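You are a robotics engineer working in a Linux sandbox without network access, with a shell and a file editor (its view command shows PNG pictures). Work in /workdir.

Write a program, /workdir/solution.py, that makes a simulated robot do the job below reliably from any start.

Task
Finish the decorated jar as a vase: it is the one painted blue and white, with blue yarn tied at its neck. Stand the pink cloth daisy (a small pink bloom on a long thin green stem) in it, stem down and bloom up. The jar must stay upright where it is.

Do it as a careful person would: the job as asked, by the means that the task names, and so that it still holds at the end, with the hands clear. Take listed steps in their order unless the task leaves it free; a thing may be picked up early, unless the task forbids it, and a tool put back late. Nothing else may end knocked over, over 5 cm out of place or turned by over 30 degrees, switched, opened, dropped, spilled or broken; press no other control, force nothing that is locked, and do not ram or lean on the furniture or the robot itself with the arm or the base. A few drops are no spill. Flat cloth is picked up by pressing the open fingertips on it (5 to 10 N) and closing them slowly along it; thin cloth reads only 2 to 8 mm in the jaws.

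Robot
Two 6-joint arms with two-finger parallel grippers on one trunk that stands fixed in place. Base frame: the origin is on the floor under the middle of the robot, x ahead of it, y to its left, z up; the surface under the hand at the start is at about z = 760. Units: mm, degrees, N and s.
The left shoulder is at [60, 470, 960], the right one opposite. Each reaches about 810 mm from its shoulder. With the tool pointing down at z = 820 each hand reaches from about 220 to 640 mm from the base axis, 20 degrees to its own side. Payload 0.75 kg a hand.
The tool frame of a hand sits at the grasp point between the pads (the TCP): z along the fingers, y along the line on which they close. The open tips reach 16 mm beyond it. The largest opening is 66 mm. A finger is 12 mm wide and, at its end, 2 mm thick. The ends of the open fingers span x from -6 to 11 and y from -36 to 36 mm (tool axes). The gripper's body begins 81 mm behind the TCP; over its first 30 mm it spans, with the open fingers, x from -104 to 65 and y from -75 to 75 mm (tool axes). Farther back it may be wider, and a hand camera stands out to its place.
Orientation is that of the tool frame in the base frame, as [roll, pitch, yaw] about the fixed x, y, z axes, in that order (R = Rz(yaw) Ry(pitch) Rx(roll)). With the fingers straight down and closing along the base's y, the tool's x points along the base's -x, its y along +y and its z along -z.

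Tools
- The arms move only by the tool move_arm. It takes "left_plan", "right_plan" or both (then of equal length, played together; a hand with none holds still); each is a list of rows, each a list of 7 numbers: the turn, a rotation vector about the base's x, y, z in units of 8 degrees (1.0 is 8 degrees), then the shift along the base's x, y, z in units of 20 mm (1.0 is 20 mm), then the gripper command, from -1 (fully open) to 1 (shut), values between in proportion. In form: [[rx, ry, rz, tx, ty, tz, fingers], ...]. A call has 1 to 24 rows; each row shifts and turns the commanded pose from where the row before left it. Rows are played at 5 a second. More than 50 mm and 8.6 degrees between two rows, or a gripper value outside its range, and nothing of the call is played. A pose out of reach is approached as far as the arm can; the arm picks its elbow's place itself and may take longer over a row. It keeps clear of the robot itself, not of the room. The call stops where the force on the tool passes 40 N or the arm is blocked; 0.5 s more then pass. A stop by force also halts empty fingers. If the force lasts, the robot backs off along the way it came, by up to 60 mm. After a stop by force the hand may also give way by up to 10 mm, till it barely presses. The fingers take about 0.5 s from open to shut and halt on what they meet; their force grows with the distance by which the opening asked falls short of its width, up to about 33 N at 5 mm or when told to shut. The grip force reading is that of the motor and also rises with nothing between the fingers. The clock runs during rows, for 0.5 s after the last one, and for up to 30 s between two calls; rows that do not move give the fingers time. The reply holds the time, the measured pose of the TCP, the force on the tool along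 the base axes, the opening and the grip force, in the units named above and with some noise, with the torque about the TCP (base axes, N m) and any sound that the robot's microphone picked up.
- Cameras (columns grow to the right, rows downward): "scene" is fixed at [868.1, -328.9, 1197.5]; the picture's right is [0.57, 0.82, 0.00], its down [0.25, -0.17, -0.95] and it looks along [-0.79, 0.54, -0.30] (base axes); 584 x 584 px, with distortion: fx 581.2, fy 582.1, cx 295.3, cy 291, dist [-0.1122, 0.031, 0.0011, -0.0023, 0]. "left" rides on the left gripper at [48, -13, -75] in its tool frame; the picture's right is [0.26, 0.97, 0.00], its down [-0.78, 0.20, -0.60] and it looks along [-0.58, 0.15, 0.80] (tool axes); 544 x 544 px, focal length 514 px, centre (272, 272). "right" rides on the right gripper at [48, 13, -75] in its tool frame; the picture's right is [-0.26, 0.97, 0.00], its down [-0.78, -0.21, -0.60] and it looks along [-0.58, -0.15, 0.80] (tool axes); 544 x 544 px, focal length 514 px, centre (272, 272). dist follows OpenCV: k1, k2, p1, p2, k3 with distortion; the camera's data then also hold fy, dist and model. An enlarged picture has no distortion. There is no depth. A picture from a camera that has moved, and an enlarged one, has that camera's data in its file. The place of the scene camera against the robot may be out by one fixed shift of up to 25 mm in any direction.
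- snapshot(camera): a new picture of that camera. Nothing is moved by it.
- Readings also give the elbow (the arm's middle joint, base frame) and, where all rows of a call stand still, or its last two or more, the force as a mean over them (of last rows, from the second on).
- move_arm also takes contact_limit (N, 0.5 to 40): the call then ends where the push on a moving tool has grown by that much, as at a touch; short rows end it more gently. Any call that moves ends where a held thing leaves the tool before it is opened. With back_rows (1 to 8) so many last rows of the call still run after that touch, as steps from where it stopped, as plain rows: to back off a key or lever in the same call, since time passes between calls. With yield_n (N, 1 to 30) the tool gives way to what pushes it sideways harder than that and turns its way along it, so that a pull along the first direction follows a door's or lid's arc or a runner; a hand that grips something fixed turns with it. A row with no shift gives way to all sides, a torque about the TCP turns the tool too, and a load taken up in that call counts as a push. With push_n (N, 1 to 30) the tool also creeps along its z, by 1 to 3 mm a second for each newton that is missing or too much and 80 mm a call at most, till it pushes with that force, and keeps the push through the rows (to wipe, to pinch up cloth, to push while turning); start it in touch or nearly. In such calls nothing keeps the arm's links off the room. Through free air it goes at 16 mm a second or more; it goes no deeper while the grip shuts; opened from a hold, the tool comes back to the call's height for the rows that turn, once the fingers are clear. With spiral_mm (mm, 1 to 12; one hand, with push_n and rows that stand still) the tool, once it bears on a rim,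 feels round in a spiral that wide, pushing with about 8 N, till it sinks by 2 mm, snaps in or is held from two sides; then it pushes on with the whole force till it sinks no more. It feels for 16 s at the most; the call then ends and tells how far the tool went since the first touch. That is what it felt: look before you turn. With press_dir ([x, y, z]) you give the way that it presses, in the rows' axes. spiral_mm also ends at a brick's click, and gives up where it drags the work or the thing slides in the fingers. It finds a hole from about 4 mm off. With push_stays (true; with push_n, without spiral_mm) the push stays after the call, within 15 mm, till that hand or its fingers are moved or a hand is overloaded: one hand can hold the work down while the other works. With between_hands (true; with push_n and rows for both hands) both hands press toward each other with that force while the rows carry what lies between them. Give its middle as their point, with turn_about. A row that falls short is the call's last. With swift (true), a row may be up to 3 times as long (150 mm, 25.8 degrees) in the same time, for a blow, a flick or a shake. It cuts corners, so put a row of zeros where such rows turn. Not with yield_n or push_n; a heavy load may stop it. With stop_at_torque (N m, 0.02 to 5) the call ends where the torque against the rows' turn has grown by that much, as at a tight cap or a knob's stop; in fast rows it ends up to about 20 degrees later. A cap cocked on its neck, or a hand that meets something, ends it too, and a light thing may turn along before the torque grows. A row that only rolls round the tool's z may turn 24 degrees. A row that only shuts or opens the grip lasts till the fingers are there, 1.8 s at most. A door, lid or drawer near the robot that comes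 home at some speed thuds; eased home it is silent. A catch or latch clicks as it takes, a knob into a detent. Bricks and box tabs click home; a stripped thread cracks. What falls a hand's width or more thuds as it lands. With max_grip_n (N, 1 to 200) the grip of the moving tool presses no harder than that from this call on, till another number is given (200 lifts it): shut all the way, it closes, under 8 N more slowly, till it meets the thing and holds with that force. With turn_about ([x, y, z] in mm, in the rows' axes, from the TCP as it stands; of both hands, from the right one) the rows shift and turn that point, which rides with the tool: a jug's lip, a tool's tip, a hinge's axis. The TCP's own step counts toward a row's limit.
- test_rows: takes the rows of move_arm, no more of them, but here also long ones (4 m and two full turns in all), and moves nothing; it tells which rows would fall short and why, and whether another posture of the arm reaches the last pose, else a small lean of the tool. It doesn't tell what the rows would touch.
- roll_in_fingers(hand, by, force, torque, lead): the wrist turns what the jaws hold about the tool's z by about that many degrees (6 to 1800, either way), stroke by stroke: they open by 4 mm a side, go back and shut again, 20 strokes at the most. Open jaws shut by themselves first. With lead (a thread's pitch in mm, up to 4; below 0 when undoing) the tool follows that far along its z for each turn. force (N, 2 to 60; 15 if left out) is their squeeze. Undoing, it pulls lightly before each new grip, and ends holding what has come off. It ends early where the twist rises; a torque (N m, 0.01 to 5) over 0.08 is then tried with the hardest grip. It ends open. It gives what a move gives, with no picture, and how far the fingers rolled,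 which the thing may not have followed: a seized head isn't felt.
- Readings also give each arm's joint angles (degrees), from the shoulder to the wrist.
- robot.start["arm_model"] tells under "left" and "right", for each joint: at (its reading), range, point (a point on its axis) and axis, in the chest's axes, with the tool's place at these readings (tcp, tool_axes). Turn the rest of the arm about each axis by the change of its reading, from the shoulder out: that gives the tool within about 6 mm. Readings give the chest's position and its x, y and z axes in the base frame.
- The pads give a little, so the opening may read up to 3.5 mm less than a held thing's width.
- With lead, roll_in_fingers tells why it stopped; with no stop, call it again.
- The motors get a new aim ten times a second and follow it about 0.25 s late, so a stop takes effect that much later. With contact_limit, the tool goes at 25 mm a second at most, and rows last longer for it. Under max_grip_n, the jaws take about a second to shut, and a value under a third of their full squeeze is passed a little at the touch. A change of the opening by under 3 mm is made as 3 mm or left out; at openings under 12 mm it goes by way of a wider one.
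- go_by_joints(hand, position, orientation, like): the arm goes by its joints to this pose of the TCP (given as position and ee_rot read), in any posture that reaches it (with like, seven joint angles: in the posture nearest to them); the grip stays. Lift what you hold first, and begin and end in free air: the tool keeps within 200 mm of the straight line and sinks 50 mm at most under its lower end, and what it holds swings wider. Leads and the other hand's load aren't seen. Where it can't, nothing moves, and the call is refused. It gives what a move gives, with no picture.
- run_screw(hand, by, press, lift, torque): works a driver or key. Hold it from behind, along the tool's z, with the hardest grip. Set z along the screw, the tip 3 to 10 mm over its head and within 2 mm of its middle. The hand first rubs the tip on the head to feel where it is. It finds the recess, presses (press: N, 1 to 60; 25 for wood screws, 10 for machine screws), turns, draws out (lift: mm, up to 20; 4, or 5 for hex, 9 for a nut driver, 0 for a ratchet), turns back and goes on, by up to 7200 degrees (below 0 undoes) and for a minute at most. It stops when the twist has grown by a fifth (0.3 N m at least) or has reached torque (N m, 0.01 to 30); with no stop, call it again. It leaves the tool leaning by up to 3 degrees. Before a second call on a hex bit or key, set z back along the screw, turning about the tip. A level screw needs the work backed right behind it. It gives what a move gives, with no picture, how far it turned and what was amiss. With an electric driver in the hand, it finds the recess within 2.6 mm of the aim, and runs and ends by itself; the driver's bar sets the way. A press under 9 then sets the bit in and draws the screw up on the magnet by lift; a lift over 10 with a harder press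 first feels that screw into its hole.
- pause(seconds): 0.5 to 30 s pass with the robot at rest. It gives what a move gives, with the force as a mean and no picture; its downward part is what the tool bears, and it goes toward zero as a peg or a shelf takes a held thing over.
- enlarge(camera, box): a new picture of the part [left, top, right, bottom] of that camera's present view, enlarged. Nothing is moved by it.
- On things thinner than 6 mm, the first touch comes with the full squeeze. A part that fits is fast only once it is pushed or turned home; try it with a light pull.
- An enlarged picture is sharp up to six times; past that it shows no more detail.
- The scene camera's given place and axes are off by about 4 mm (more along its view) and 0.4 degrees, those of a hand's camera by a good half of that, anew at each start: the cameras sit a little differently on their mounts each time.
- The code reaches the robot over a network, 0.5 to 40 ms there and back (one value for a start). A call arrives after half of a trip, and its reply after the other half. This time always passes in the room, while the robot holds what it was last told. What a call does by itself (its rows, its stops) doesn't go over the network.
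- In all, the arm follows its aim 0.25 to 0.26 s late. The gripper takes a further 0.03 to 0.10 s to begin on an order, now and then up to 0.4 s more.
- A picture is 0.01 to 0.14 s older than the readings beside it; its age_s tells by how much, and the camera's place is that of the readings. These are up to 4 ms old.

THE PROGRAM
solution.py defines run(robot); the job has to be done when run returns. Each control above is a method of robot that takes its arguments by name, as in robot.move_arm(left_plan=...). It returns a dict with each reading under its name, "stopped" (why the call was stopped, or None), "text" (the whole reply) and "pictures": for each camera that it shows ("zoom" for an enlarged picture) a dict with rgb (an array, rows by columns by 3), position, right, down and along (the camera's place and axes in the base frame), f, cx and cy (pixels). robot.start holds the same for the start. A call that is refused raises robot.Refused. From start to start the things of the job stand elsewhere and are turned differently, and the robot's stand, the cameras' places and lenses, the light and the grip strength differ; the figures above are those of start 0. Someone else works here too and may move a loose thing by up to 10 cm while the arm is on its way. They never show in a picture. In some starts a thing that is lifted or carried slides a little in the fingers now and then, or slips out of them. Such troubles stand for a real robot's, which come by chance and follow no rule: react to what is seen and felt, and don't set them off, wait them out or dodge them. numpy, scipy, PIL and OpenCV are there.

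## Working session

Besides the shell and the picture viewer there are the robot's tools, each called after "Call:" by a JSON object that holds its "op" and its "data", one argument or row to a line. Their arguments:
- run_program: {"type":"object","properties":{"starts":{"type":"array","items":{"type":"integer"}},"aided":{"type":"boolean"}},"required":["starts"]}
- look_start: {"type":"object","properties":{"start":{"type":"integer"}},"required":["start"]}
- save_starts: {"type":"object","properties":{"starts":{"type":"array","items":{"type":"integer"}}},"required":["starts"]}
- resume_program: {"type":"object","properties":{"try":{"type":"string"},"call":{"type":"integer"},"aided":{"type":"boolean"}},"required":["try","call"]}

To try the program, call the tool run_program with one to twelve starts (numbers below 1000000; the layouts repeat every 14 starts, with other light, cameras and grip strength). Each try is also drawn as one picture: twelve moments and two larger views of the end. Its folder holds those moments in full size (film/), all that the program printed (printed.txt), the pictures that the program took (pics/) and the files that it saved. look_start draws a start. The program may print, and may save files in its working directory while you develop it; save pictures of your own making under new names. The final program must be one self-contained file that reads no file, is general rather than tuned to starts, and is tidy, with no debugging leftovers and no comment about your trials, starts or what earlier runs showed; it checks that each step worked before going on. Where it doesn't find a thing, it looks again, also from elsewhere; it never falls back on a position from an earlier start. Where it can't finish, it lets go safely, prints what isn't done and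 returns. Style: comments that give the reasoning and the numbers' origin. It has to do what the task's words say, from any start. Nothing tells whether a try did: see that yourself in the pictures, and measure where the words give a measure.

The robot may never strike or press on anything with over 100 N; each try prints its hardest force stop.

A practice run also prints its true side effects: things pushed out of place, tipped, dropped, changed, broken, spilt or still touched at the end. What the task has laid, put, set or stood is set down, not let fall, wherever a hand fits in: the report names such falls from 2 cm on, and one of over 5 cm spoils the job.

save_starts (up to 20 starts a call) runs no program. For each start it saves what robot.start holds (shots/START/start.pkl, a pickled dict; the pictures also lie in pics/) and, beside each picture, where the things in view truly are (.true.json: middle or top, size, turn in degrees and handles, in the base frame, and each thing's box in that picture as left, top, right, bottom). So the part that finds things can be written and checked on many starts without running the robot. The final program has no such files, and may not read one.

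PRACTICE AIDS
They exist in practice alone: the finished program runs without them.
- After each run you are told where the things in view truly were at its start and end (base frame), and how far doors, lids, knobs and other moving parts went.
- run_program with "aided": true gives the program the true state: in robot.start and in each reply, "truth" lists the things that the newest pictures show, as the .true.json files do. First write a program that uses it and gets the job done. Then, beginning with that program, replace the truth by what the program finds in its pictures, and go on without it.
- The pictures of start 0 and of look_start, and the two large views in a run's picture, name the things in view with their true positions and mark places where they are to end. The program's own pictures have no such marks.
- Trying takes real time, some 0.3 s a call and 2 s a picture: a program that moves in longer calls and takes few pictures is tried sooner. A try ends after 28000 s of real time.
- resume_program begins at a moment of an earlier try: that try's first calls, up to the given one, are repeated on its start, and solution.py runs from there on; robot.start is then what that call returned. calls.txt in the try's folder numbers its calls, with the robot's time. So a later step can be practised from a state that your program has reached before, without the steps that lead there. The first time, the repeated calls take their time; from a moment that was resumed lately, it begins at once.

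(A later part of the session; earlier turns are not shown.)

```bash
cd /workdir && sed -n 1100,1480p dev/main.py
```

```text
        arm = next((a for a in self.arms if a.name == name), None)
        if arm and arm.moved:  # Till the cloth tells better, the hand's error is taken to be as before.
            arm.station, arm.moved = Station(name, arm.position, arm.station.error), False
        station = arm.station if arm else self.scene.station
        if box is None:
            view = View(self.robot.snapshot(camera=name)["pictures"][name], station)
        else:
            view = View(self.robot.enlarge(camera=name, box=box)["pictures"]["zoom"], station)
        # All else hangs on the scene camera, so it gets more ties than a hand.
        if station.matches < (60 if arm else 250):
            self.survey.add(view)
        return view

    def enlarge(self, view, points, margin=45):
        """A sharper View round the points, or the same one if that would gain nothing."""
        pixels = view.project(points)
        if not view.inside(np.r_[pixels, [pixels.mean(0)]]).any():
            return view
        pad = margin * view.scale(points.mean(0))
        low, high = np.maximum(pixels.min(0) - pad, 0), np.minimum(pixels.max(0) + pad, view.size)
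        half = max((high - low).max(), view.size[0] / 6) / 2  # Past six times there is no more detail.
        if half > 0.4 * view.size[0]:
            return view
        middle = np.clip((low + high) / 2, half, view.size - half)
        return self.take(view.station.name, [int(v) for v in np.r_[middle - half, middle + half]])

    def look(self, arms, points=None):
        """New Views of the scene camera and of these hands, enlarged round the points.

        The jar is found anew each time, since someone may move it.
        """
        reply = self.robot.pause(seconds=0.5)  # Pictures are older than their readings; at rest that does no harm.
        for arm in self.arms:
            arm.read(reply)
        wide = [self.take(name) for name in ["scene"] + [arm.name for arm in arms]]
        close = wide if points is None else [self.enlarge(view, points) for view in wide]
        views = tied(list(dict.fromkeys(wide + close)))
        for view in views:
            self.cloth.add(view)
        jar = find_jar(views, self.in_reach)
        self.jar_seen = jar is not None
        if self.jar_seen:
            self.jar = jar
        return close

    def spot_daisy(self, views):
        """The resting daisy, or None if no view shows 40 mm of its stem, which is more than the print can feign."""
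        def examine(view, bloom):
            close = self.enlarge(view, bloom + DAISY_LENGTH * level(np.arange(0, 360, 30)), 10)
            bloom = min(blooms_at(close, bloom[2]), key=lambda b: distance(b, bloom), default=bloom)
            return resting_daisy(close, bloom)

        # A bloom may hang over the table's edge or be propped up. Two cameras have to agree on that, stem and all.
        for bloom in filter(self.in_reach, blooms_in_space(tied(views))):
            if abs(bloom[2] - LYING_Z) > 10 and TABLE_Z - 20 < bloom[2] < STANDING_Z - 30:
                best, second = sorted((examine(view, bloom) for view in tied(views)), key=lambda f: -f.seen)[:2]
                if best.seen > 40 and second.seen > 20 and angle_between(best.rod.axis, second.rod.axis) < 20:
                    return best.rod
        # To a single camera, a daisy in the jar looks like one that lies behind it.
        found = [examine(view, bloom) for view in views for bloom in filter(self.in_reach, blooms_at(view, LYING_Z))
                 if not self.maybe_in_jar or sight(view.eye, bloom, bloom_zone(self.jar)) > 0]
        best = max(found, key=lambda f: f.seen, default=None)
        return best.rod if best and best.seen > 40 else None

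    def stands(self):
        """Whether the daisy is seen standing in the jar. An arm may hide it, so the hands try other sides in turn."""
        middle = np.r_[self.jar[:2], STANDING_Z]
        points = np.r_[middle + 70 * level(np.arange(0, 360, 90)), [self.jar + 90 * UP]]
        views = []
        for arm in (self.free, self.hand, self.free, self.hand):
            if views and not self.aim(arm, middle, 30, points, [view.eye for view in views]):
                continue
            views = [v for v in views if v.station.name != "scene"] + tied(self.look([arm], points))
            if any(stands_in(self.jar, bloom, views) for bloom in blooms_in_space(views)):
                return True
        return False

    def search(self):
        """Yields at once, and then each time that a hand's camera has been pointed at another place.

        The places last known come first, then the rest of the cloth within reach, nearest first.
        """
        yield
        known = [p for p in (self.last_place, self.jar) if p is not None]
        first = (known + [self.hand.position])[0]
        rest = sorted(filter(self.in_reach, self.cloth.places()), key=lambda p: distance(p, first))
        seen = []
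        for place in known + rest:
            # From 420 mm a hand's camera takes in 220 mm to each side.
            if len(seen) < 12 and all(distance(place, p) > 170 for p in seen):
                seen.append(place)
                # Shut fingers hide the middle of the picture, so an open hand is preferred.
                arms = sorted(self.arms, key=lambda a: distance(a.shoulder, place) + 400 * (a.grip == SHUT))
                if any(self.aim(arm, place, 60) for arm in arms):
                    yield

    def locate(self):
        """Finds the jar and the resting daisy."""
        daisy = None
        for moves, _ in enumerate(self.search()):
            daisy = self.spot_daisy(self.look(self.arms)) or daisy
            if daisy and self.jar is not None:
                self.daisy, self.last_place = daisy, daisy.at(60)
                # Along a flat line of sight the scene camera's 25 mm make 80 on the table, too much for a hand
                # beside the jar. Till the cloth has tied it to a hand, up to three more looks are worth their time.
                if self.scene.station.matches or moves > 2:
                    return
        raise Trouble("the jar was not found" if self.jar is None else "the daisy was not found")

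    # ------------------------------------------------------------ picking up and laying down

    def follow_daisy(self, first):
        """Finds the resting daisy again from close by. Returns the hand's own View.

        That one has to show the stem: what error is left in its pose is the fingers' too, and cancels. The first
        look allows for the error of a far view. A shift along the stem shows only in the bloom, so that is needed as
        well, unless the hand has come so low that its picture ends short of it.
        """
        views = self.look(self.arms if first else [self.hand], self.daisy.ends())
        own = next(v for v in views if v.station is self.hand.station)
        pivot, slide, span = self.grasp.from_top, 35 if first else 15, (18, DAISY_LENGTH - 8)
        slack = np.array([25, 25, 3, 25, 25, 0.7])  # The tip is on the table, and the bloom nearly as high as thought.
        traces = traces_near([own], self.daisy, pivot, 20, slide, span)
        if traces:
            others = [v for v in tied(views) if v is not own]
            traces += traces_near(others, fuse(self.daisy, traces, slack), pivot, 8, 12, span)[:1]
            rod = fuse(self.daisy, traces, slack, 2 * slide)
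            fit, slid = slide_to_bloom([own] + others, rod, 2 * slide)
            if fit > 0.2 or not (first or own.shows(rod.top)):
                self.daisy = slid if fit > 0.2 else rod
                return own
        raise Trouble("the daisy is no longer where it was seen")

    def pick_up(self):
        """Takes the daisy by its stem and lifts it."""
        if not any(reaches_jar(arm, self.jar) for arm in self.arms):
            raise Trouble("the jar is out of reach")
        failed = [pick for pick, top in self.picks if distance(top, self.daisy.top) < 20]
        plan = plan_pick(self.arms, self.daisy, self.jar, self.scene.eye, failed)
        if plan is None:
            raise Trouble("no hand can take the daisy where it lies")
        self.picks.append((plan, self.daisy.top))
        self.hand, self.grasp, self.headings = plan.arm, plan.grasp, []
        hand, self.free.grip = self.hand, OPEN
        # The free hand takes its post first, so that the daisy spends no more time in the air than it must.
        if not (plan.carry and self.watch_jar(plan.carry.postures(), [self.scene.eye])):
            self.park(self.free)
        hand.grip = AJAR
        self.go(hand, plan.hover)
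        # Down in stages, each corrected by a look, till a look from the lowest one moves the grasp by less than the
        # narrowed fingers allow. At 16 mm the fingertips are still above the stem.
        for stage, height in enumerate((40, 16, 16, 16, 16)):
            before = self.daisy.at(self.grasp.from_top)
            view = self.follow_daisy(first=stage == 0)
            pose = grasp_pose(self.daisy, self.grasp, yarn_under(view, self.daisy, self.grasp))
            position, rotation = hand.station.reading_for(*pose)
            # The hand's error is known now, so the margin that was kept for it may be used.
            if hand.solve(position, rotation, least=-5) is None:
                raise Trouble("the grasp is out of reach")
            if jar_gap(hand_balls(*pose), self.jar) < 0:
                raise Trouble("the jar is in the hand's way")
            self.way_out = [(position + (HOVER + 15) * UP, rotation)]
            hand.settle(*approach(position, rotation, height))
            if stage > 1 and distance(before, self.daisy.at(self.grasp.from_top)) < 8:
                break
        hand.fingers(NARROW)
        # The hand's height is known to about 3 mm. That is too little for a stem that lies flat, or that has been
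        # missed here before, so then the fingertips feel for the table.
        lies_flat = self.daisy.at(self.grasp.from_top)[2] < TABLE_Z + 10
        missed = any(distance(p, pose[0]) < 15 for p in self.pinches)
        for lower in (0, 2, 4, 6, 8) if lies_flat or missed else (0,):
            hand.settle(position - lower * UP, rotation, within=1.5)
            if hand.touches():
                break
        self.pinches.append(pose[0])
        hand.hold = self.pinched = self.daisy.held_by(*pose)
        hand.fingers(SHUT, max_grip_n=SQUEEZE)
        self.back_out()
        # A camera on the bloom's side sees the lifted bloom in line with where it lay, and is not asked.
        views = self.look([hand if self.grasp.side < 0 else self.free], self.daisy.ends())
        if slide_to_bloom(views, self.daisy, 10)[0] > 0.15 or not self.holds():
            # The fingers may have caught something else, so they open only when they are down again.
            self.put_down(position + 8 * UP, rotation)
            raise Trouble("the daisy did not come up with the fingers")

    def put_down(self, position, rotation):
        """Lowers the hand to this pose over the table, opens it and lifts it away."""
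        hand = self.hand
        self.way_out = [(position + (HOVER + 15) * UP, rotation)]
        # The last piece is not corrected, which could press on the table.
        hand.settle(position + 12 * UP, rotation, within=3)
        hand.straight(position, rotation, step=5)
        hand.hold, self.maybe_in_jar = None, False
        hand.fingers(AJAR)
        self.back_out()

    def true_hold(self):
        """The daisy in the tool's true axes: it can swing about the pinch, but the pinch stays between the pads."""
        return self.pinched.turned(self.grasp.from_top, self.hand.hold.axis)

    def lay_down(self, to_take_again):
        """Lays the daisy on bare cloth near by; if asked, so that a hand can take it from there to the jar."""
        hand = self.hand
        held = hand.hold.placed(hand.position, hand.rotation)
        choices = [Rod.resting(np.r_[place[:2], LYING_Z], heading)
                   for place in filter(self.in_reach, self.cloth.places()) for heading in range(0, 360, 30)]
        choices.sort(key=lambda c: distance(c.top, [self.jar, held.top]).sum() + angle_between(c.axis, held.axis))
        ways = ways_to_lay(hand, self.true_hold(), filter(self.cloth.is_bare_round, choices), self.jar)
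        for laid, pose, hover in itertools.islice(ways, 60):
            plan = plan_pick(self.arms, laid, self.jar, self.scene.eye) if to_take_again else None
            if not to_take_again or (plan and plan.carry):
                self.go(hand, hover)
                self.look([hand])  # Tells the hand's error in this posture.
                self.check_hold()
                self.last_place = laid.at(60)
                return self.put_down(*hand.station.reading_for(*pose))
        raise Trouble("there is no place to lay the daisy down")

    def holds(self):
        """Whether the daisy is in the fingers.

        Fingers that squeeze and yet stay apart have it. But the pads give by as much as the stem is thick, so they
        may also read as if empty. Unless the robot has felt a slip, the hand's own camera is then asked for the piece
        that sticks out on its side, be it stem or bloom, and last the other cameras.
        """
        hand, pivot = self.hand, self.grasp.from_top
        if hand.gap > STEM_RADIUS / 2 and hand.squeeze > SQUEEZE / 3:
            return True
        if hand.slipped:
            return False
        view = View(self.robot.snapshot(camera=hand.name)["pictures"][hand.name], Station(hand.name, hand.position))
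        rod = self.pinched.placed(hand.position, hand.rotation)
        span = pivot - self.grasp.side * np.array([12, 36])
        # A quarter of that piece is more than chance gives; a held bloom fills 3 % of the picture.
        if trace(view, rod, pivot, unit(rod.at(pivot) - view.eye), 25, 6, span).seen > 6:
            return True
        if self.grasp.side > 0 and view.pink.mean() > 0.015:
            return True
        rod = hand.hold.placed(hand.position, hand.rotation)
        traces = traces_near(tied(self.look([self.free], rod.ends())), rod, pivot, 60, 32, (20, DAISY_LENGTH - 8))
        # The fingers may hide the bloom; then it takes more stem than would stick out of the jar.
        return any(t.seen > 100 or slide_to_bloom([t.view], t.rod, 40)[0] > 0.2 for t in traces)

    def check_hold(self):
        if not self.holds():
            self.hand.hold, self.last_place = None, np.r_[self.hand.position[:2], TABLE_Z]
            raise Trouble("the daisy has left the fingers")

    # ------------------------------------------------------------ standing it in the jar

    def measure(self, thorough):
        """Finds the held daisy with the cameras that stand by, and brings the hand's hold up to date.

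        A thorough look allows for the hand's whole error and for a swing in the fingers, and needs the stem from
        two sides and the jar as well. The others only follow the part that is still above the rim.
        Returns the Rod, and whether its bloom was seen.
        """
        self.check_hold()
        hand, pivot = self.hand, self.grasp.from_top
        guess = hand.hold.placed(hand.position, hand.rotation)
        span = pivot + 15, np.clip(guess.top[2] - TABLE_Z - JAR_HEIGHT, pivot + 45, DAISY_LENGTH - 8)
        swing, slide = (60, 32) if thorough else (15, 9)
        views, traces, tried = [], [], []
        for last in (False, False, True):
            from_scene, from_hand = self.look([self.free], np.r_[guess.ends(), [self.jar + 90 * UP]])
            new = [v for v in tied([from_scene, from_hand]) if all(distance(v.eye, old.eye) > 20 for old in views)]
            views += new
            tried.append(from_hand.eye)
            traces += traces_near(new, guess, pivot, swing, slide, span)
            # At 18 degrees between two views, half a millimetre in each makes 2 mm in depth.
            if not thorough or (spread_of(traces) > 18 and self.jar_seen):
                break
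            if last or not self.watch_jar(None, [t.view.eye for t in traces] + tried):
                raise Trouble("the held stem and the jar were not seen from two sides")
        rod = fuse(guess, traces)
        fit, slid = slide_to_bloom(views, rod, 40 if thorough else 20)
        rod = slid if fit > 0.15 else rod
        hand.hold = rod.held_by(hand.position, hand.rotation)
        return rod, fit > 0.15

    def bring_over_jar(self):
        """Carries the daisy till its stem hangs plumb, 25 mm over the mouth. Returns the fingers' heading.

        Returns None if this hold will not do: it is out of reach, too low for the rim, or has failed three times.
        """
        hand, heading, failed = self.hand, None, list(self.headings)
        self.look([self.free])
        for _ in range(8):
            if len(failed) > 2 or rim_gap(self.true_hold(), self.jar) < 0:
                return None
            usable = heading in dict(insertions(hand, hand.hold, self.jar))
            pose = upright_pose(hand.hold, heading, self.jar, JAR_HEIGHT + 25) if usable else None
            if pose and distance(pose[0], hand.position) < 70:
                hand.settle(*pose, step=12)
            else:
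                carry = plan_carry(hand, hand.joints, hand.hold, self.jar, self.scene.eye, failed)
                if carry is None:
                    return None
                heading, self.maybe_in_jar = carry.heading, True
                self.headings = failed + [heading]
                in_the_way = room(self.free.balls(), None, hand.balls(carry.postures())).min() < 20
                if in_the_way or not self.free.faces(np.r_[self.jar[:2], STANDING_Z]):
                    self.watch_jar(carry.postures(), [self.scene.eye])
                self.go(hand, carry.joints[0])
            rod, bloom_seen = self.measure(thorough=True)
            # That leaves the stem some 20 mm of the mouth to each side.
            if distance(rod.tip, self.jar + (JAR_HEIGHT + 25) * UP) < 6 and angle_between(rod.axis, UP) < 4:
                if not bloom_seen:  # The tip's height is reckoned from it; a wrong one would let the daisy fall.
                    raise Trouble("the bloom is not seen over the fingers")
                return heading
        raise Trouble("the stem does not come to rest over the mouth")

    def stand_in_jar(self, heading):
        """Lowers the stem to the jar's floor, lets go and draws the hand back."""
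        hand, jar = self.hand, self.jar
        self.way_out = [upright_pose(hand.hold, heading, jar, JAR_HEIGHT + 40)]
        try:
            # Looks when the tip is through the neck, and before the leaves get there.
            for height in (JAR_HEIGHT - 25, 55):
                hand.settle(*upright_pose(hand.hold, heading, jar, height), within=3)
                in_mouth = self.measure(thorough=False)[0].at_height(TABLE_Z + JAR_HEIGHT)
                # The hand now hides part of the jar, so only a plain shift of it is believed.
                if distance(self.jar, jar) > 20 or distance(in_mouth[:2], jar[:2]) > MOUTH_RADIUS - 10:
                    raise Trouble("the stem is not in the middle of the mouth")
            # The joints' friction is already taken up on this way down, and a correction could push the jar.
            for height, step in ((JAR_FLOOR + 14, 8), (JAR_FLOOR + 1, 4)):
                hand.straight(*upright_pose(hand.hold, heading, jar, height, LEAN), step)
        except Trouble:
            # A daisy that leaves the fingers here is in the jar, and lifting the hand could pull it out.
            if hand.hold and self.holds():
                raise
        hand.hold, self.last_place = None, self.jar
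        back = hand.position - RETREAT * level(heading)
        self.way_out = [(back, hand.rotation), (back + RETREAT * UP, hand.rotation)]
        hand.fingers(OPEN)
        self.back_out()

    # ------------------------------------------------------------ the whole

    def work(self):
        """One go at whatever is left of the job. True when the daisy is seen standing in the jar."""
        self.back_out()
        if self.hand.hold:
            self.check_hold()
        elif self.maybe_in_jar and self.stands():
            return True
        else:
            self.locate()
            self.pick_up()
        heading = self.bring_over_jar()
        if heading is None:
            self.lay_down(to_take_again=True)
            return False
        self.stand_in_jar(heading)
        return self.stands()

    def give_up(self):
        self.back_out()
        if self.hand.hold:
            self.lay_down(to_take_again=False)


def run(robot):
    failures = (Trouble, robot.Refused, np.linalg.LinAlgError, cv2.error)
    job, troubles = Job(robot), Counter()
    # Most troubles pass with another go; one that comes a fifth time will not.
    for _ in range(15):
        try:
            if job.work():
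                print("The daisy stands in the jar.")
                return
        except failures as trouble:
            print("Trouble:", trouble)
            troubles[str(trouble)] += 1
            if troubles[str(trouble)] == 5:
                break
    try:
        job.give_up()
    except failures as trouble:
        print("Trouble:", trouble)
    print("Not done: the daisy was not seen standing in the jar.")
```

Call:
{"op": "run_program", "data": {
  "starts": [824,825,826,827,828,829,830,831,832,833,834,835]
}}

```text
start 824: the program ran to its end; ended at 72 s after 80 calls; force stops 0; side effects: none; picture: runs/056_start824/film.png
truly, at the start (base frame, mm): cloth daisy middle [361.0, 141.0, 775.0], turned -168.0 degrees; leaf-patterned jar middle [468.0, -86.0, 827.0], turned -109.0 degrees; length of yarn middle [401.0, 55.0, 732.0]
truly, at the end (base frame, mm): cloth daisy middle [468.0, -87.0, 869.0], turned -108.0 degrees; leaf-patterned jar middle [468.0, -86.0, 827.0], turned -109.0 degrees; length of yarn middle [401.0, 55.0, 732.0]
truly, parts that move: banding wheel head turns from 0 (shut) to 360 (open) degrees: -0 at the start, -0 to -0 on the way, -0 at the end
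The daisy stands in the jar.
cpu 9

start 825: the program ran to its end; ended at 71 s after 85 calls; force stops 0; side effects: none; picture: runs/056_start825/film.png
truly, at the start (base frame, mm): cloth daisy middle [427.0, -12.0, 781.0], turned 146.0 degrees; leaf-patterned jar middle [479.0, -318.0, 827.0], turned 106.0 degrees; banding wheel head middle [630.0, 120.0, 814.0], turned to -0.0 degrees (shut 0.0, open 360.0)
truly, at the end (base frame, mm): cloth daisy middle [483.0, -317.0, 869.0], turned 101.0 degrees; leaf-patterned jar middle [479.0, -318.0, 827.0], turned 106.0 degrees; length of yarn middle [618.0, -401.0, 767.0]
truly, parts that move: banding wheel head turns from 0 (shut) to 360 (open) degrees: -0 at the start, -0 to -0 on the way, -0 at the end
The daisy stands in the jar.
cpu 9

start 826: the program ran to its end; ended at 90 s after 110 calls; force stops 0; side effects: none; picture: runs/056_start826/film.png
truly, at the start (base frame, mm): cloth daisy middle [455.0, 115.0, 781.0], turned 91.0 degrees; leaf-patterned jar middle [405.0, -64.0, 827.0], turned -32.0 degrees; banding wheel head middle [630.0, 320.0, 814.0], turned to -0.0 degrees (shut 0.0, open 360.0); banding wheel middle [630.0, 320.0, 781.0], turned -90.0 degrees; square glass jar middle [565.0, 495.0, 822.0], turned -90.0 degrees
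truly, at the end (base frame, mm): cloth daisy middle [421.0, -78.0, 860.0], turned -35.0 degrees; leaf-patterned jar middle [405.0, -64.0, 827.0], turned -32.0 degrees
truly, parts that move: banding wheel head turns from 0 (shut) to 360 (open) degrees: -0 at the start, -0 to -0 on the way, -0 at the end
Trouble: the daisy is no longer where it was seen
The daisy stands in the jar.
cpu 10

start 827: the program ran to its end; ended at 153 s after 172 calls; force stops 0; side effects: none; picture: runs/056_start827/film.png
truly, at the start (base frame, mm): cloth daisy middle [404.0, 233.0, 781.0], turned -93.0 degrees; leaf-patterned jar middle [536.0, -87.0, 827.0], turned 67.0 degrees
truly, at the end (base frame, mm): cloth daisy middle [543.0, -105.0, 858.0], turned -74.0 degrees; leaf-patterned jar middle [536.0, -87.0, 827.0], turned 67.0 degrees; length of yarn middle [592.0, -238.0, 767.0]; banding wheel head middle [630.0, 320.0, 814.0], turned to -0.0 degrees (shut 0.0, open 360.0); banding wheel middle [630.0, 320.0, 781.0], turned -90.0 degrees; blue paint pot lid middle [805.0, 245.0, 818.0], turned -80.0 degrees
truly, parts that move: banding wheel head turns from 0 (shut) to 360 (open) degrees: -0 at the start, -0 to -0 on the way, -0 at the end
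Trouble: the daisy is no longer where it was seen
The daisy stands in the jar.
cpu 22

start 828: the program ran to its end; ended at 78 s after 81 calls; force stops 0; side effects: none; picture: runs/056_start828/film.png
truly, at the start (base frame, mm): cloth daisy middle [216.0, -702.0, 781.0], turned -162.0 degrees; leaf-patterned jar middle [34.0, -927.0, 827.0], turned 44.0 degrees
truly, at the end (base frame, mm): cloth daisy middle [33.0, -933.0, 868.0], turned -161.0 degrees; leaf-patterned jar middle [34.0, -927.0, 827.0], turned 44.0 degrees; length of yarn middle [26.0, -1088.0, 767.0]; banding wheel head middle [420.0, -1030.0, 814.0], turned to -0.0 degrees (shut 0.0, open 360.0); banding wheel middle [420.0, -1030.0, 781.0], turned 180.0 degrees; blue paint pot lid middle [345.0, -1205.0, 818.0], turned -170.0 degrees
truly, parts that move: banding wheel head turns from 0 (shut) to 360 (open) degrees: -0 at the start, -0 to -0 on the way, -0 at the end
The daisy stands in the jar.
cpu 10

start 829: the program ran to its end; ended at 68 s after 74 calls; force stops 0; side effects: none; picture: runs/056_start829/film.png
truly, at the start (base frame, mm): cloth daisy middle [390.0, 196.0, 780.0], turned -137.0 degrees; leaf-patterned jar middle [545.0, 79.0, 827.0], turned 99.0 degrees; length of yarn middle [465.0, 102.0, 767.0]
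truly, at the end (base frame, mm): cloth daisy middle [540.0, 76.0, 869.0], turned -79.0 degrees; leaf-patterned jar middle [545.0, 79.0, 827.0], turned 99.0 degrees; length of yarn middle [465.0, 102.0, 767.0]; banding wheel head middle [630.0, 520.0, 814.0], turned to -0.0 degrees (shut 0.0, open 360.0)
truly, parts that move: white tea light button slides from 0 (shut) to 2 (open) mm: -0 at the start, -0 to -0 on the way, -0 at the end; banding wheel head turns from 0 (shut) to 360 (open) degrees: -0 at the start, -0 to -0 on the way, -0 at the end
The daisy stands in the jar.
cpu 10

start 830: the program ran to its end; ended at 68 s after 80 calls; force stops 0; side effects: none; picture: runs/056_start830/film.png
truly, at the start (base frame, mm): cloth daisy middle [406.0, 242.0, 781.0], turned -35.0 degrees; leaf-patterned jar middle [411.0, -44.0, 827.0], turned 176.0 degrees; length of yarn middle [536.0, 58.0, 767.0]
truly, at the end (base frame, mm): cloth daisy middle [413.0, -46.0, 869.0], turned -94.0 degrees; leaf-patterned jar middle [411.0, -44.0, 827.0], turned 176.0 degrees; length of yarn middle [536.0, 58.0, 767.0]
truly, parts that move: banding wheel head turns from 0 (shut) to 360 (open) degrees: -0 at the start, -0 to -0 on the way, -0 at the end
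The daisy stands in the jar.
cpu 7

start 831: the program ran to its end; ended at 87 s after 84 calls; force stops 0; side effects: none; picture: runs/056_start831/film.png
truly, at the start (base frame, mm): cloth daisy middle [377.0, 164.0, 781.0], turned -150.0 degrees; leaf-patterned jar middle [488.0, -59.0, 827.0], turned -97.0 degrees; length of yarn middle [396.0, 74.0, 752.0]
truly, at the end (base frame, mm): cloth daisy middle [482.0, -60.0, 869.0], turned -66.0 degrees; leaf-patterned jar middle [488.0, -59.0, 827.0], turned -97.0 degrees; length of yarn middle [396.0, 74.0, 752.0]; banding wheel head middle [630.0, 320.0, 814.0], turned to -0.0 degrees (shut 0.0, open 360.0); banding wheel middle [630.0, 320.0, 781.0], turned -90.0 degrees
truly, parts that move: banding wheel head turns from 0 (shut) to 360 (open) degrees: -0 at the start, -0 to -0 on the way, -0 at the end
The daisy stands in the jar.
cpu 8

start 832: the program ran to its end; ended at 75 s after 86 calls; force stops 0; side effects: none; picture: runs/056_start832/film.png
truly, at the start (base frame, mm): cloth daisy middle [498.0, 105.0, 781.0], turned 75.0 degrees; leaf-patterned jar middle [458.0, -85.0, 827.0], turned 63.0 degrees; length of yarn middle [486.0, -242.0, 707.0]
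truly, at the end (base frame, mm): cloth daisy middle [459.0, -85.0, 869.0], turned -40.0 degrees; leaf-patterned jar middle [458.0, -85.0, 827.0], turned 63.0 degrees; length of yarn middle [486.0, -241.0, 707.0]
truly, parts that move: banding wheel head turns from 0 (shut) to 360 (open) degrees: -0 at the start, -0 to -0 on the way, -0 at the end
The daisy stands in the jar.
cpu 10

start 833: the program ran to its end; ended at 72 s after 81 calls; force stops 0; side effects: none; picture: runs/056_start833/film.png
truly, at the start (base frame, mm): cloth daisy middle [419.0, 76.0, 781.0], turned 98.0 degrees; leaf-patterned jar middle [443.0, -114.0, 827.0], turned 1.0 degrees; length of yarn middle [327.0, -226.0, 767.0]; banding wheel head middle [630.0, 220.0, 814.0], turned to -0.0 degrees (shut 0.0, open 360.0); square glass jar middle [565.0, 395.0, 822.0], turned -90.0 degrees
truly, at the end (base frame, mm): cloth daisy middle [442.0, -117.0, 869.0], turned -17.0 degrees; leaf-patterned jar middle [443.0, -114.0, 827.0], turned 1.0 degrees; length of yarn middle [327.0, -226.0, 767.0]
truly, parts that move: banding wheel head turns from 0 (shut) to 360 (open) degrees: -0 at the start, -0 to -0 on the way, -0 at the end
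The daisy stands in the jar.
cpu 9

start 834: the program ran to its end; ended at 67 s after 78 calls; force stops 0; side effects: none; picture: runs/056_start834/film.png
truly, at the start (base frame, mm): cloth daisy middle [459.0, 78.0, 781.0], turned 7.0 degrees; leaf-patterned jar middle [489.0, -51.0, 827.0], turned 152.0 degrees
truly, at the end (base frame, mm): cloth daisy middle [490.0, -53.0, 869.0], turned -32.0 degrees; leaf-patterned jar middle [489.0, -51.0, 827.0], turned 152.0 degrees; length of yarn middle [618.0, -169.0, 768.0]
truly, parts that move: banding wheel head turns from 0 (shut) to 360 (open) degrees: -0 at the start, -0 to -0 on the way, -0 at the end
The daisy stands in the jar.
cpu 8

start 835: the program ran to its end; ended at 71 s after 82 calls; force stops 0; side effects: none; picture: runs/056_start835/film.png
truly, at the start (base frame, mm): cloth daisy middle [333.0, 88.0, 781.0], turned -72.0 degrees; leaf-patterned jar middle [460.0, -29.0, 827.0], turned -79.0 degrees; length of yarn middle [328.0, 67.0, 764.0]
truly, at the end (base frame, mm): cloth daisy middle [458.0, -30.0, 869.0], turned -75.0 degrees; leaf-patterned jar middle [460.0, -29.0, 827.0], turned -79.0 degrees; length of yarn middle [328.0, 67.0, 764.0]; banding wheel head middle [630.0, 320.0, 814.0], turned to -0.0 degrees (shut 0.0, open 360.0); banding wheel middle [630.0, 320.0, 781.0], turned -90.0 degrees
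truly, parts that move: banding wheel head turns from 0 (shut) to 360 (open) degrees: -0 at the start, -0 to -0 on the way, -0 at the end
The daisy stands in the jar.
cpu 10
```

```bash
cd /workdir && python3 dev/audit.py 56; echo ----; cat runs/056_start827/say.txt | head -120
```

```text
056_start824 L12 slid -8.5; force 14 pick_up
056_start826 L0 the daisy is no longer where it was seen
056_start827 L1 the daisy is no longer where it was seen; slid -7.9; settle [-0.4  1.2  7.5]
056_start828 L2 height 11.4
056_start830 L4 slid -15.6
056_start831 L5 slid 8.7
056_start834 L8 slid 12.2
056_start835 L9 slid 8.2
12 runs
----
[4 2s] look [('s', 201, ([  0.4,  -0.2,  -0.2,  15. ,   7. , -15.2])), ('l', 155, ([-1.1, -1.5,  2.1, -3. , -3.4,  2.3])), ('r', 136, ([-0.3, -0.4, -1.5,  1.3,  2.6, -1.1]))] jar [534.1 -86.4 760. ] 
[5 2s]     bloom 0.69 slid 6.4 
[5 2s]    resting scene 167 [[402.4 121.1 780. ]  [415.2 335.  762.2]] 
[5 2s]     bloom 0.55 slid 4.3 
[5 2s]    resting left 75 [[398.7 122.1 779.9]  [412.8 335.9 762.1]] 
[6 2s]     bloom 0.25 slid 7.7 
[6 2s]    resting right 5 [[ 848.  -562.2  780.1]  [1061.7 -547.7  762.3]] 
[6 2s] spot [[402.4 121.1 780. ]  [415.2 335.  762.2]] 
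[6 2s] plan (75, 'left', (32, -1, -5, 0), 290) cpu 0.7 
[7 8s] aim right True [ 23.7 -27.4 112.8  12.7  69.4 -39.2] 
[14 14s] look [('s', 553, ([  0.3,  -0.2,  -0.1,  16.2,   6.5, -14. ])), ('l', 291, ([ 0. , -1.3,  1.9,  0.1,  0.2,  3.2])), ('r', 248, ([ 0.1,  0.7, -1.1, -1. ,  1.1, -1.9]))] jar [533.8 -87.8 760. ] 
[14 14s]     traces ['l'] [('l', 44, 63)] spread 0 
[14 14s]     traces ['s', 'r'] [('s', 166, 189)] spread 0 
[14 14s]     bloom 0.67 slid -0.2 
[14 14s]     bloom 0.81 slid -2.3 
[14 14s]     bloom 0.84 slid -0.1 
[14 14s]   lying moved [-2.3  1.3 -0. ] height [17.4  0.1] 
[16 18s]     settle left [0.4 0.9 0.9] calls 2 
[20 20s] look [('s', 660, ([  0.3,  -0.2,  -0.2,  15.8,   6.5, -14.4])), ('l', 202, ([-0. , -1.3,  1.8, -0.2,  0.1,  3.4]))] jar [532.3 -86.4 760. ] 
[20 20s]     traces ['l'] [('l', 47, 48)] spread 0 
[20 20s]     traces ['s'] [('s', 98, 189)] spread 0 
[20 20s]     bloom 0.0 slid 0.0 
[20 20s]     bloom 0.0 slid 0.0 
[20 20s]     bloom 0.0 slid 0.0 
[20 20s] PRINT Trouble: the daisy is no longer where it was seen 
[25 23s] look [('s', 704, ([  0.3,  -0.2,  -0.2,  15.4,   6.6, -14.6])), ('l', 258, ([-0. , -1.4,  1.9, -0.1, -0.4,  3.1])), ('r', 304, ([ 0.1,  0.7, -1.1, -1. ,  1.6, -2.4]))] jar [532.7 -88.3 760. ] 
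[26 23s]     bloom 0.73 slid 4.2 
[26 23s]    resting scene 153 [[388.1  27.2 779.8]  [398.2 241.3 762. ]] 
[26 23s]     bloom 0.61 slid -1.1 
[26 23s]    resting left 79 [[391.   27.1 779.4]  [399.8 241.1 761.6]] 
[27 23s]     bloom 0.88 slid 4.1 
[27 23s]    resting right 16 [[388.2  25.1 779.8]  [412.4 238.  762. ]] 
[27 23s] spot [[388.1  27.2 779.8]  [398.2 241.3 762. ]] 
[27 23s] plan (76, 'left', (32, -1, -5, 0), 290) cpu 0.6 
[28 26s] aim right True [ 25.  -28.6 114.2  11.   67.2 -37.9] 
[35 28s] look [('s', 803, ([  0.3,  -0.2,  -0.2,  16.3,   6.4, -14.3])), ('l', 265, ([-0.5, -1.2,  1.8, -0.9, -0.9,  3. ])), ('r', 257, ([ 0.1,  0.7, -1.1, -0.7,  1.3, -1.5]))] jar [534.  -87.6 760. ] 
[35 28s]     traces ['l'] [('l', 35, 53)] spread 0 
[35 28s]     traces ['s', 'r'] [('s', 171, 189)] spread 0 
[35 28s]     bloom 0.54 slid 2.8 
[35 28s]     bloom 0.78 slid 2.0 
[35 28s]     bloom 0.92 slid 0.0 
[35 28s]   lying moved [ 3.3 -1.9  1.7] height [18.9  2.6] 
[36 31s]     settle left [ 0.1 -1.   0.4] calls 1 
[40 32s] look [('s', 803, ([  0.3,  -0.2,  -0.2,  16.3,   6.5, -14.3])), ('l', 261, ([-0.4, -1.2,  1.8, -1.1, -0.8,  3.2]))] jar [531.4 -87.7 760. ] 
[40 32s]     traces ['l'] [('l', 36, 48)] spread 0 
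[40 32s]     traces ['s'] [('s', 170, 189)] spread 0 
[40 32s]     bloom 0.62 slid -2.5 
[40 32s]     bloom 0.74 slid -1.0 
[40 32s]     bloom 0.75 slid -0.1 
[40 32s]   lying moved [-0.3  1.4 -0.9] height [18.   3.7] 
[41 34s]     settle left [-0.6 -1.4  0.3] calls 1 
[45 36s] look [('s', 803, ([  0.3,  -0.2,  -0.2,  16.3,   6.4, -14.2])), ('l', 250, ([-0.4, -1.3,  1.8, -1.4, -1. ,  3.3]))] jar [537.7 -88.9 760. ] 
[45 36s]     traces ['l'] [('l', 36, 39)] spread 0 
[45 36s]     traces ['s'] [('s', 113, 189)] spread 0 
[45 36s]     bloom 0.62 slid -0.4 
[45 36s]     bloom 0.73 slid 0.3 
[45 36s]     bloom 0.72 slid -0.2 
[45 36s]   lying moved [ 0.4 -0.  -0.3] height [17.6  4.4] 
[46 37s]     settle left [-0.6  1.8  0.1] calls 1 
[47 39s] fingers 0.4 gap 20.0 at [395.3  56.3 797.8] 
[51 43s]     settle left [ 0.6 -1.9  3.4] calls 4 
[52 45s] fingers 1.0 gap 0.5 at [393.9  60.5 778.1] 
[57 48s] look [('s', 803, ([  0.3,  -0.2,  -0.2,  16.3,   6.5, -14.2])), ('l', 72, ([-0.4, -1.5,  2. , -1.2, -1. ,  3.1]))] jar [533.1 -86.9 760. ] 
[57 48s]     bloom 0.0 slid 0.0 
[58 48s] holds True gap 0.5 calls 1 
[61 50s] look [('s', 803, ([  0.3,  -0.2,  -0.2,  16.3,   6.5, -14.2])), ('r', 275, ([ 0.1,  0.7, -1.1, -0.7,  1.4, -1.5]))] jar [535.6 -86.6 760. ] 
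[64 56s] holds True gap 0.3 calls 1 
[68 57s] look [('s', 803, ([  0.3,  -0.2,  -0.2,  16.3,   6.5, -14.2])), ('r', 275, ([ 0.1,  0.7, -1.1, -0.7,  1.4, -1.5]))] jar [536.  -87.8 760. ] 
[68 57s]     traces ['s', 'r'] [('s', 150, 160), ('r', 144, 160)] spread 82 
[68 57s]     bloom 0.68 slid -5.6 
[68 57s]   held tip [ -0.5 -24.3 204.4] moved [[-10.2  11.2  -7.6]  [ -3.  -14.1  -5.4]] tilt 8.2 swing 7 rimgap 30 
[70 59s] holds True gap 0.3 calls 1 
[75 60s] look [('s', 803, ([  0.3,  -0.2,  -0.2,  16.3,   6.5, -14.2])), ('r', 275, ([ 0.1,  0.7, -1.1, -0.7,  1.4, -1.5]))] jar [534.8 -87.2 760. ] 
[75 60s]     traces ['s', 'r'] [('s', 147, 160), ('r', 132, 160)] spread 80 
[75 60s]     bloom 0.61 slid 2.5 
[75 60s]   held tip [ -4.5  17.9 179.7] moved [[-2.   2.6  2.8]  [-8.2 15.3  3.6]] tilt 5.3 swing 3 rimgap 25 
[75 60s] plan (99, 'right', (32, -1, 5, 20), 350) cpu 0.5 
[79 68s] look [('s', 803, ([  0.3,  -0.2,  -0.2,  16.3,   6.5, -14.2])), ('l', 204, ([-0.9, -1.2,  1.9, -3.3, -1.9,  3.5]))] jar [538.3 -88.6 760. ] 
[80 68s] holds True gap 0.3 calls 1 
[82 72s]     settle left [-0.6  0.9  1.2] calls 2 
[84 76s] fingers -0.3 gap 42.7 at [441.1  25.4 789.4] 
[85 78s] PUT DOWN 
[89 79s] look [('s', 803, ([  0.3,  -0.2,  -0.2,  16.3,   6.4, -14.2])), ('l', 234, ([-0.7, -1.5,  1.9, -2.8, -2.2,  3.1])), ('r', 373, ([ 0.1,  0.7, -1.1, -0.7,  1.4, -1.5]))] jar [534.8 -86.5 760. ] 
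[89 79s]     bloom 0.6 slid 4.0 
[89 79s]    resting left 35 [[458.2  -0.4 779.8]  [353.4 186.5 762. ]] 
[90 79s]     bloom 0.88 slid 3.2 
[90 79s]    resting right 17 [[456.4   1.5 779.8]  [361.  193.3 762. ]] 
[90 79s] spot None 
[91 84s] aim left True [ 53.2  15.2  67.5   1.3 103.8   2.4] 
[95 84s] look [('s', 861, ([  0.3,  -0.2,  -0.2,  16.3,   6.4, -14.2])), ('l', 264, ([-0.5, -1.8,  2.2, -1.4, -3.3,  2.1])), ('r', 422, ([ 0.1,  0.7, -1.1, -0.7,  1.4, -1.6]))] jar [535.4 -86.2 760. ] 
[95 84s]     bloom 0.56 slid 3.3 
[95 84s]    resting left 119 [[457.3   0.3 779.8]  [351.7 186.8 762. ]] 
[96 84s]     bloom 0.88 slid 3.1 
[96 84s]    resting right 15 [[456.5   1.4 779.8]  [361.  193.2 762. ]] 
[96 84s] spot [[457.3   0.3 779.8]  [351.7 186.8 762. ]] 
[96 84s] plan (99, 'left', (32, -1, -15, 0), 290) cpu 0.5 
[97 87s] aim right True [ 24.9 -29.3 114.7  11.   66.4 -37.8] 
[104 91s] look [('s', 861, ([  0.3,  -0.2,  -0.2,  16.3,   6.4, -14.2])), ('l', 229, ([-1. , -0.8,  1.6, -3.1, -0.8,  4.1])), ('r', 265, ([ 0.1,  0.7, -1.1, -0.9,  1.6, -1.5]))] jar [535.3 -87.5 760. ] 
[104 91s]     traces ['l'] [('l', 57, 68)] spread 0 
[104 91s]     traces ['s', 'r'] [('r', 132, 165), ('s', 110, 189)] spread 72 
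[104 91s]     bloom 0.66 slid -2.7 
[104 91s]     bloom 0.86 slid -1.6 
[104 91s]     bloom 0.88 slid -0.1 
[104 91s]   lying moved [-1.5  1.6 -0.3] height [16.8  3.2] 
[106 96s]     settle left [ 0.2 -0.5  0.6] calls 2 
[110 97s] look [('s', 861, ([  0.3,  -0.2,  -0.2,  16.3,   6.4, -14.2])), ('l', 143, ([-0.9, -0.8,  1.7, -4.2, -0.3,  5.2]))] jar [536.  -87.5 760. ] 
[110 97s]     traces ['l'] [('l', 36, 48)] spread 0 
[110 97s]     traces ['s'] [('s', 50, 189)] spread 0 
[110 97s]     bloom 0.71 slid -0.3 
[110 97s]     bloom 0.02 slid -8.0 
[110 97s]     bloom 0.65 slid 0.1 
[110 97s]   lying moved [-0.9  1.4  1.2] height [18.   3.1] 
[111 99s]     settle left [-0.4 -1.9  0.4] calls 1 
[115 100s] look [('s', 861, ([  0.3,  -0.2,  -0.2,  16.3,   6.4, -14.2])), ('l', 82, ([-1. , -0.9,  1.7, -4. , -1.1,  4.3]))] jar [535.5 -86.9 760. ] 
[115 100s]     traces ['l'] [('l', 35, 39)] spread 0 
[115 100s]     traces ['s'] [('s', 37, 189)] spread 0 
[115 100s]     bloom 0.67 slid -0.5 
[115 100s]     bloom 0.01 slid -15.8 
[115 100s]     bloom 0.62 slid 1.7 
[115 100s]   lying moved [-0.   1.3  1.9] height [19.9  3.2] 
```

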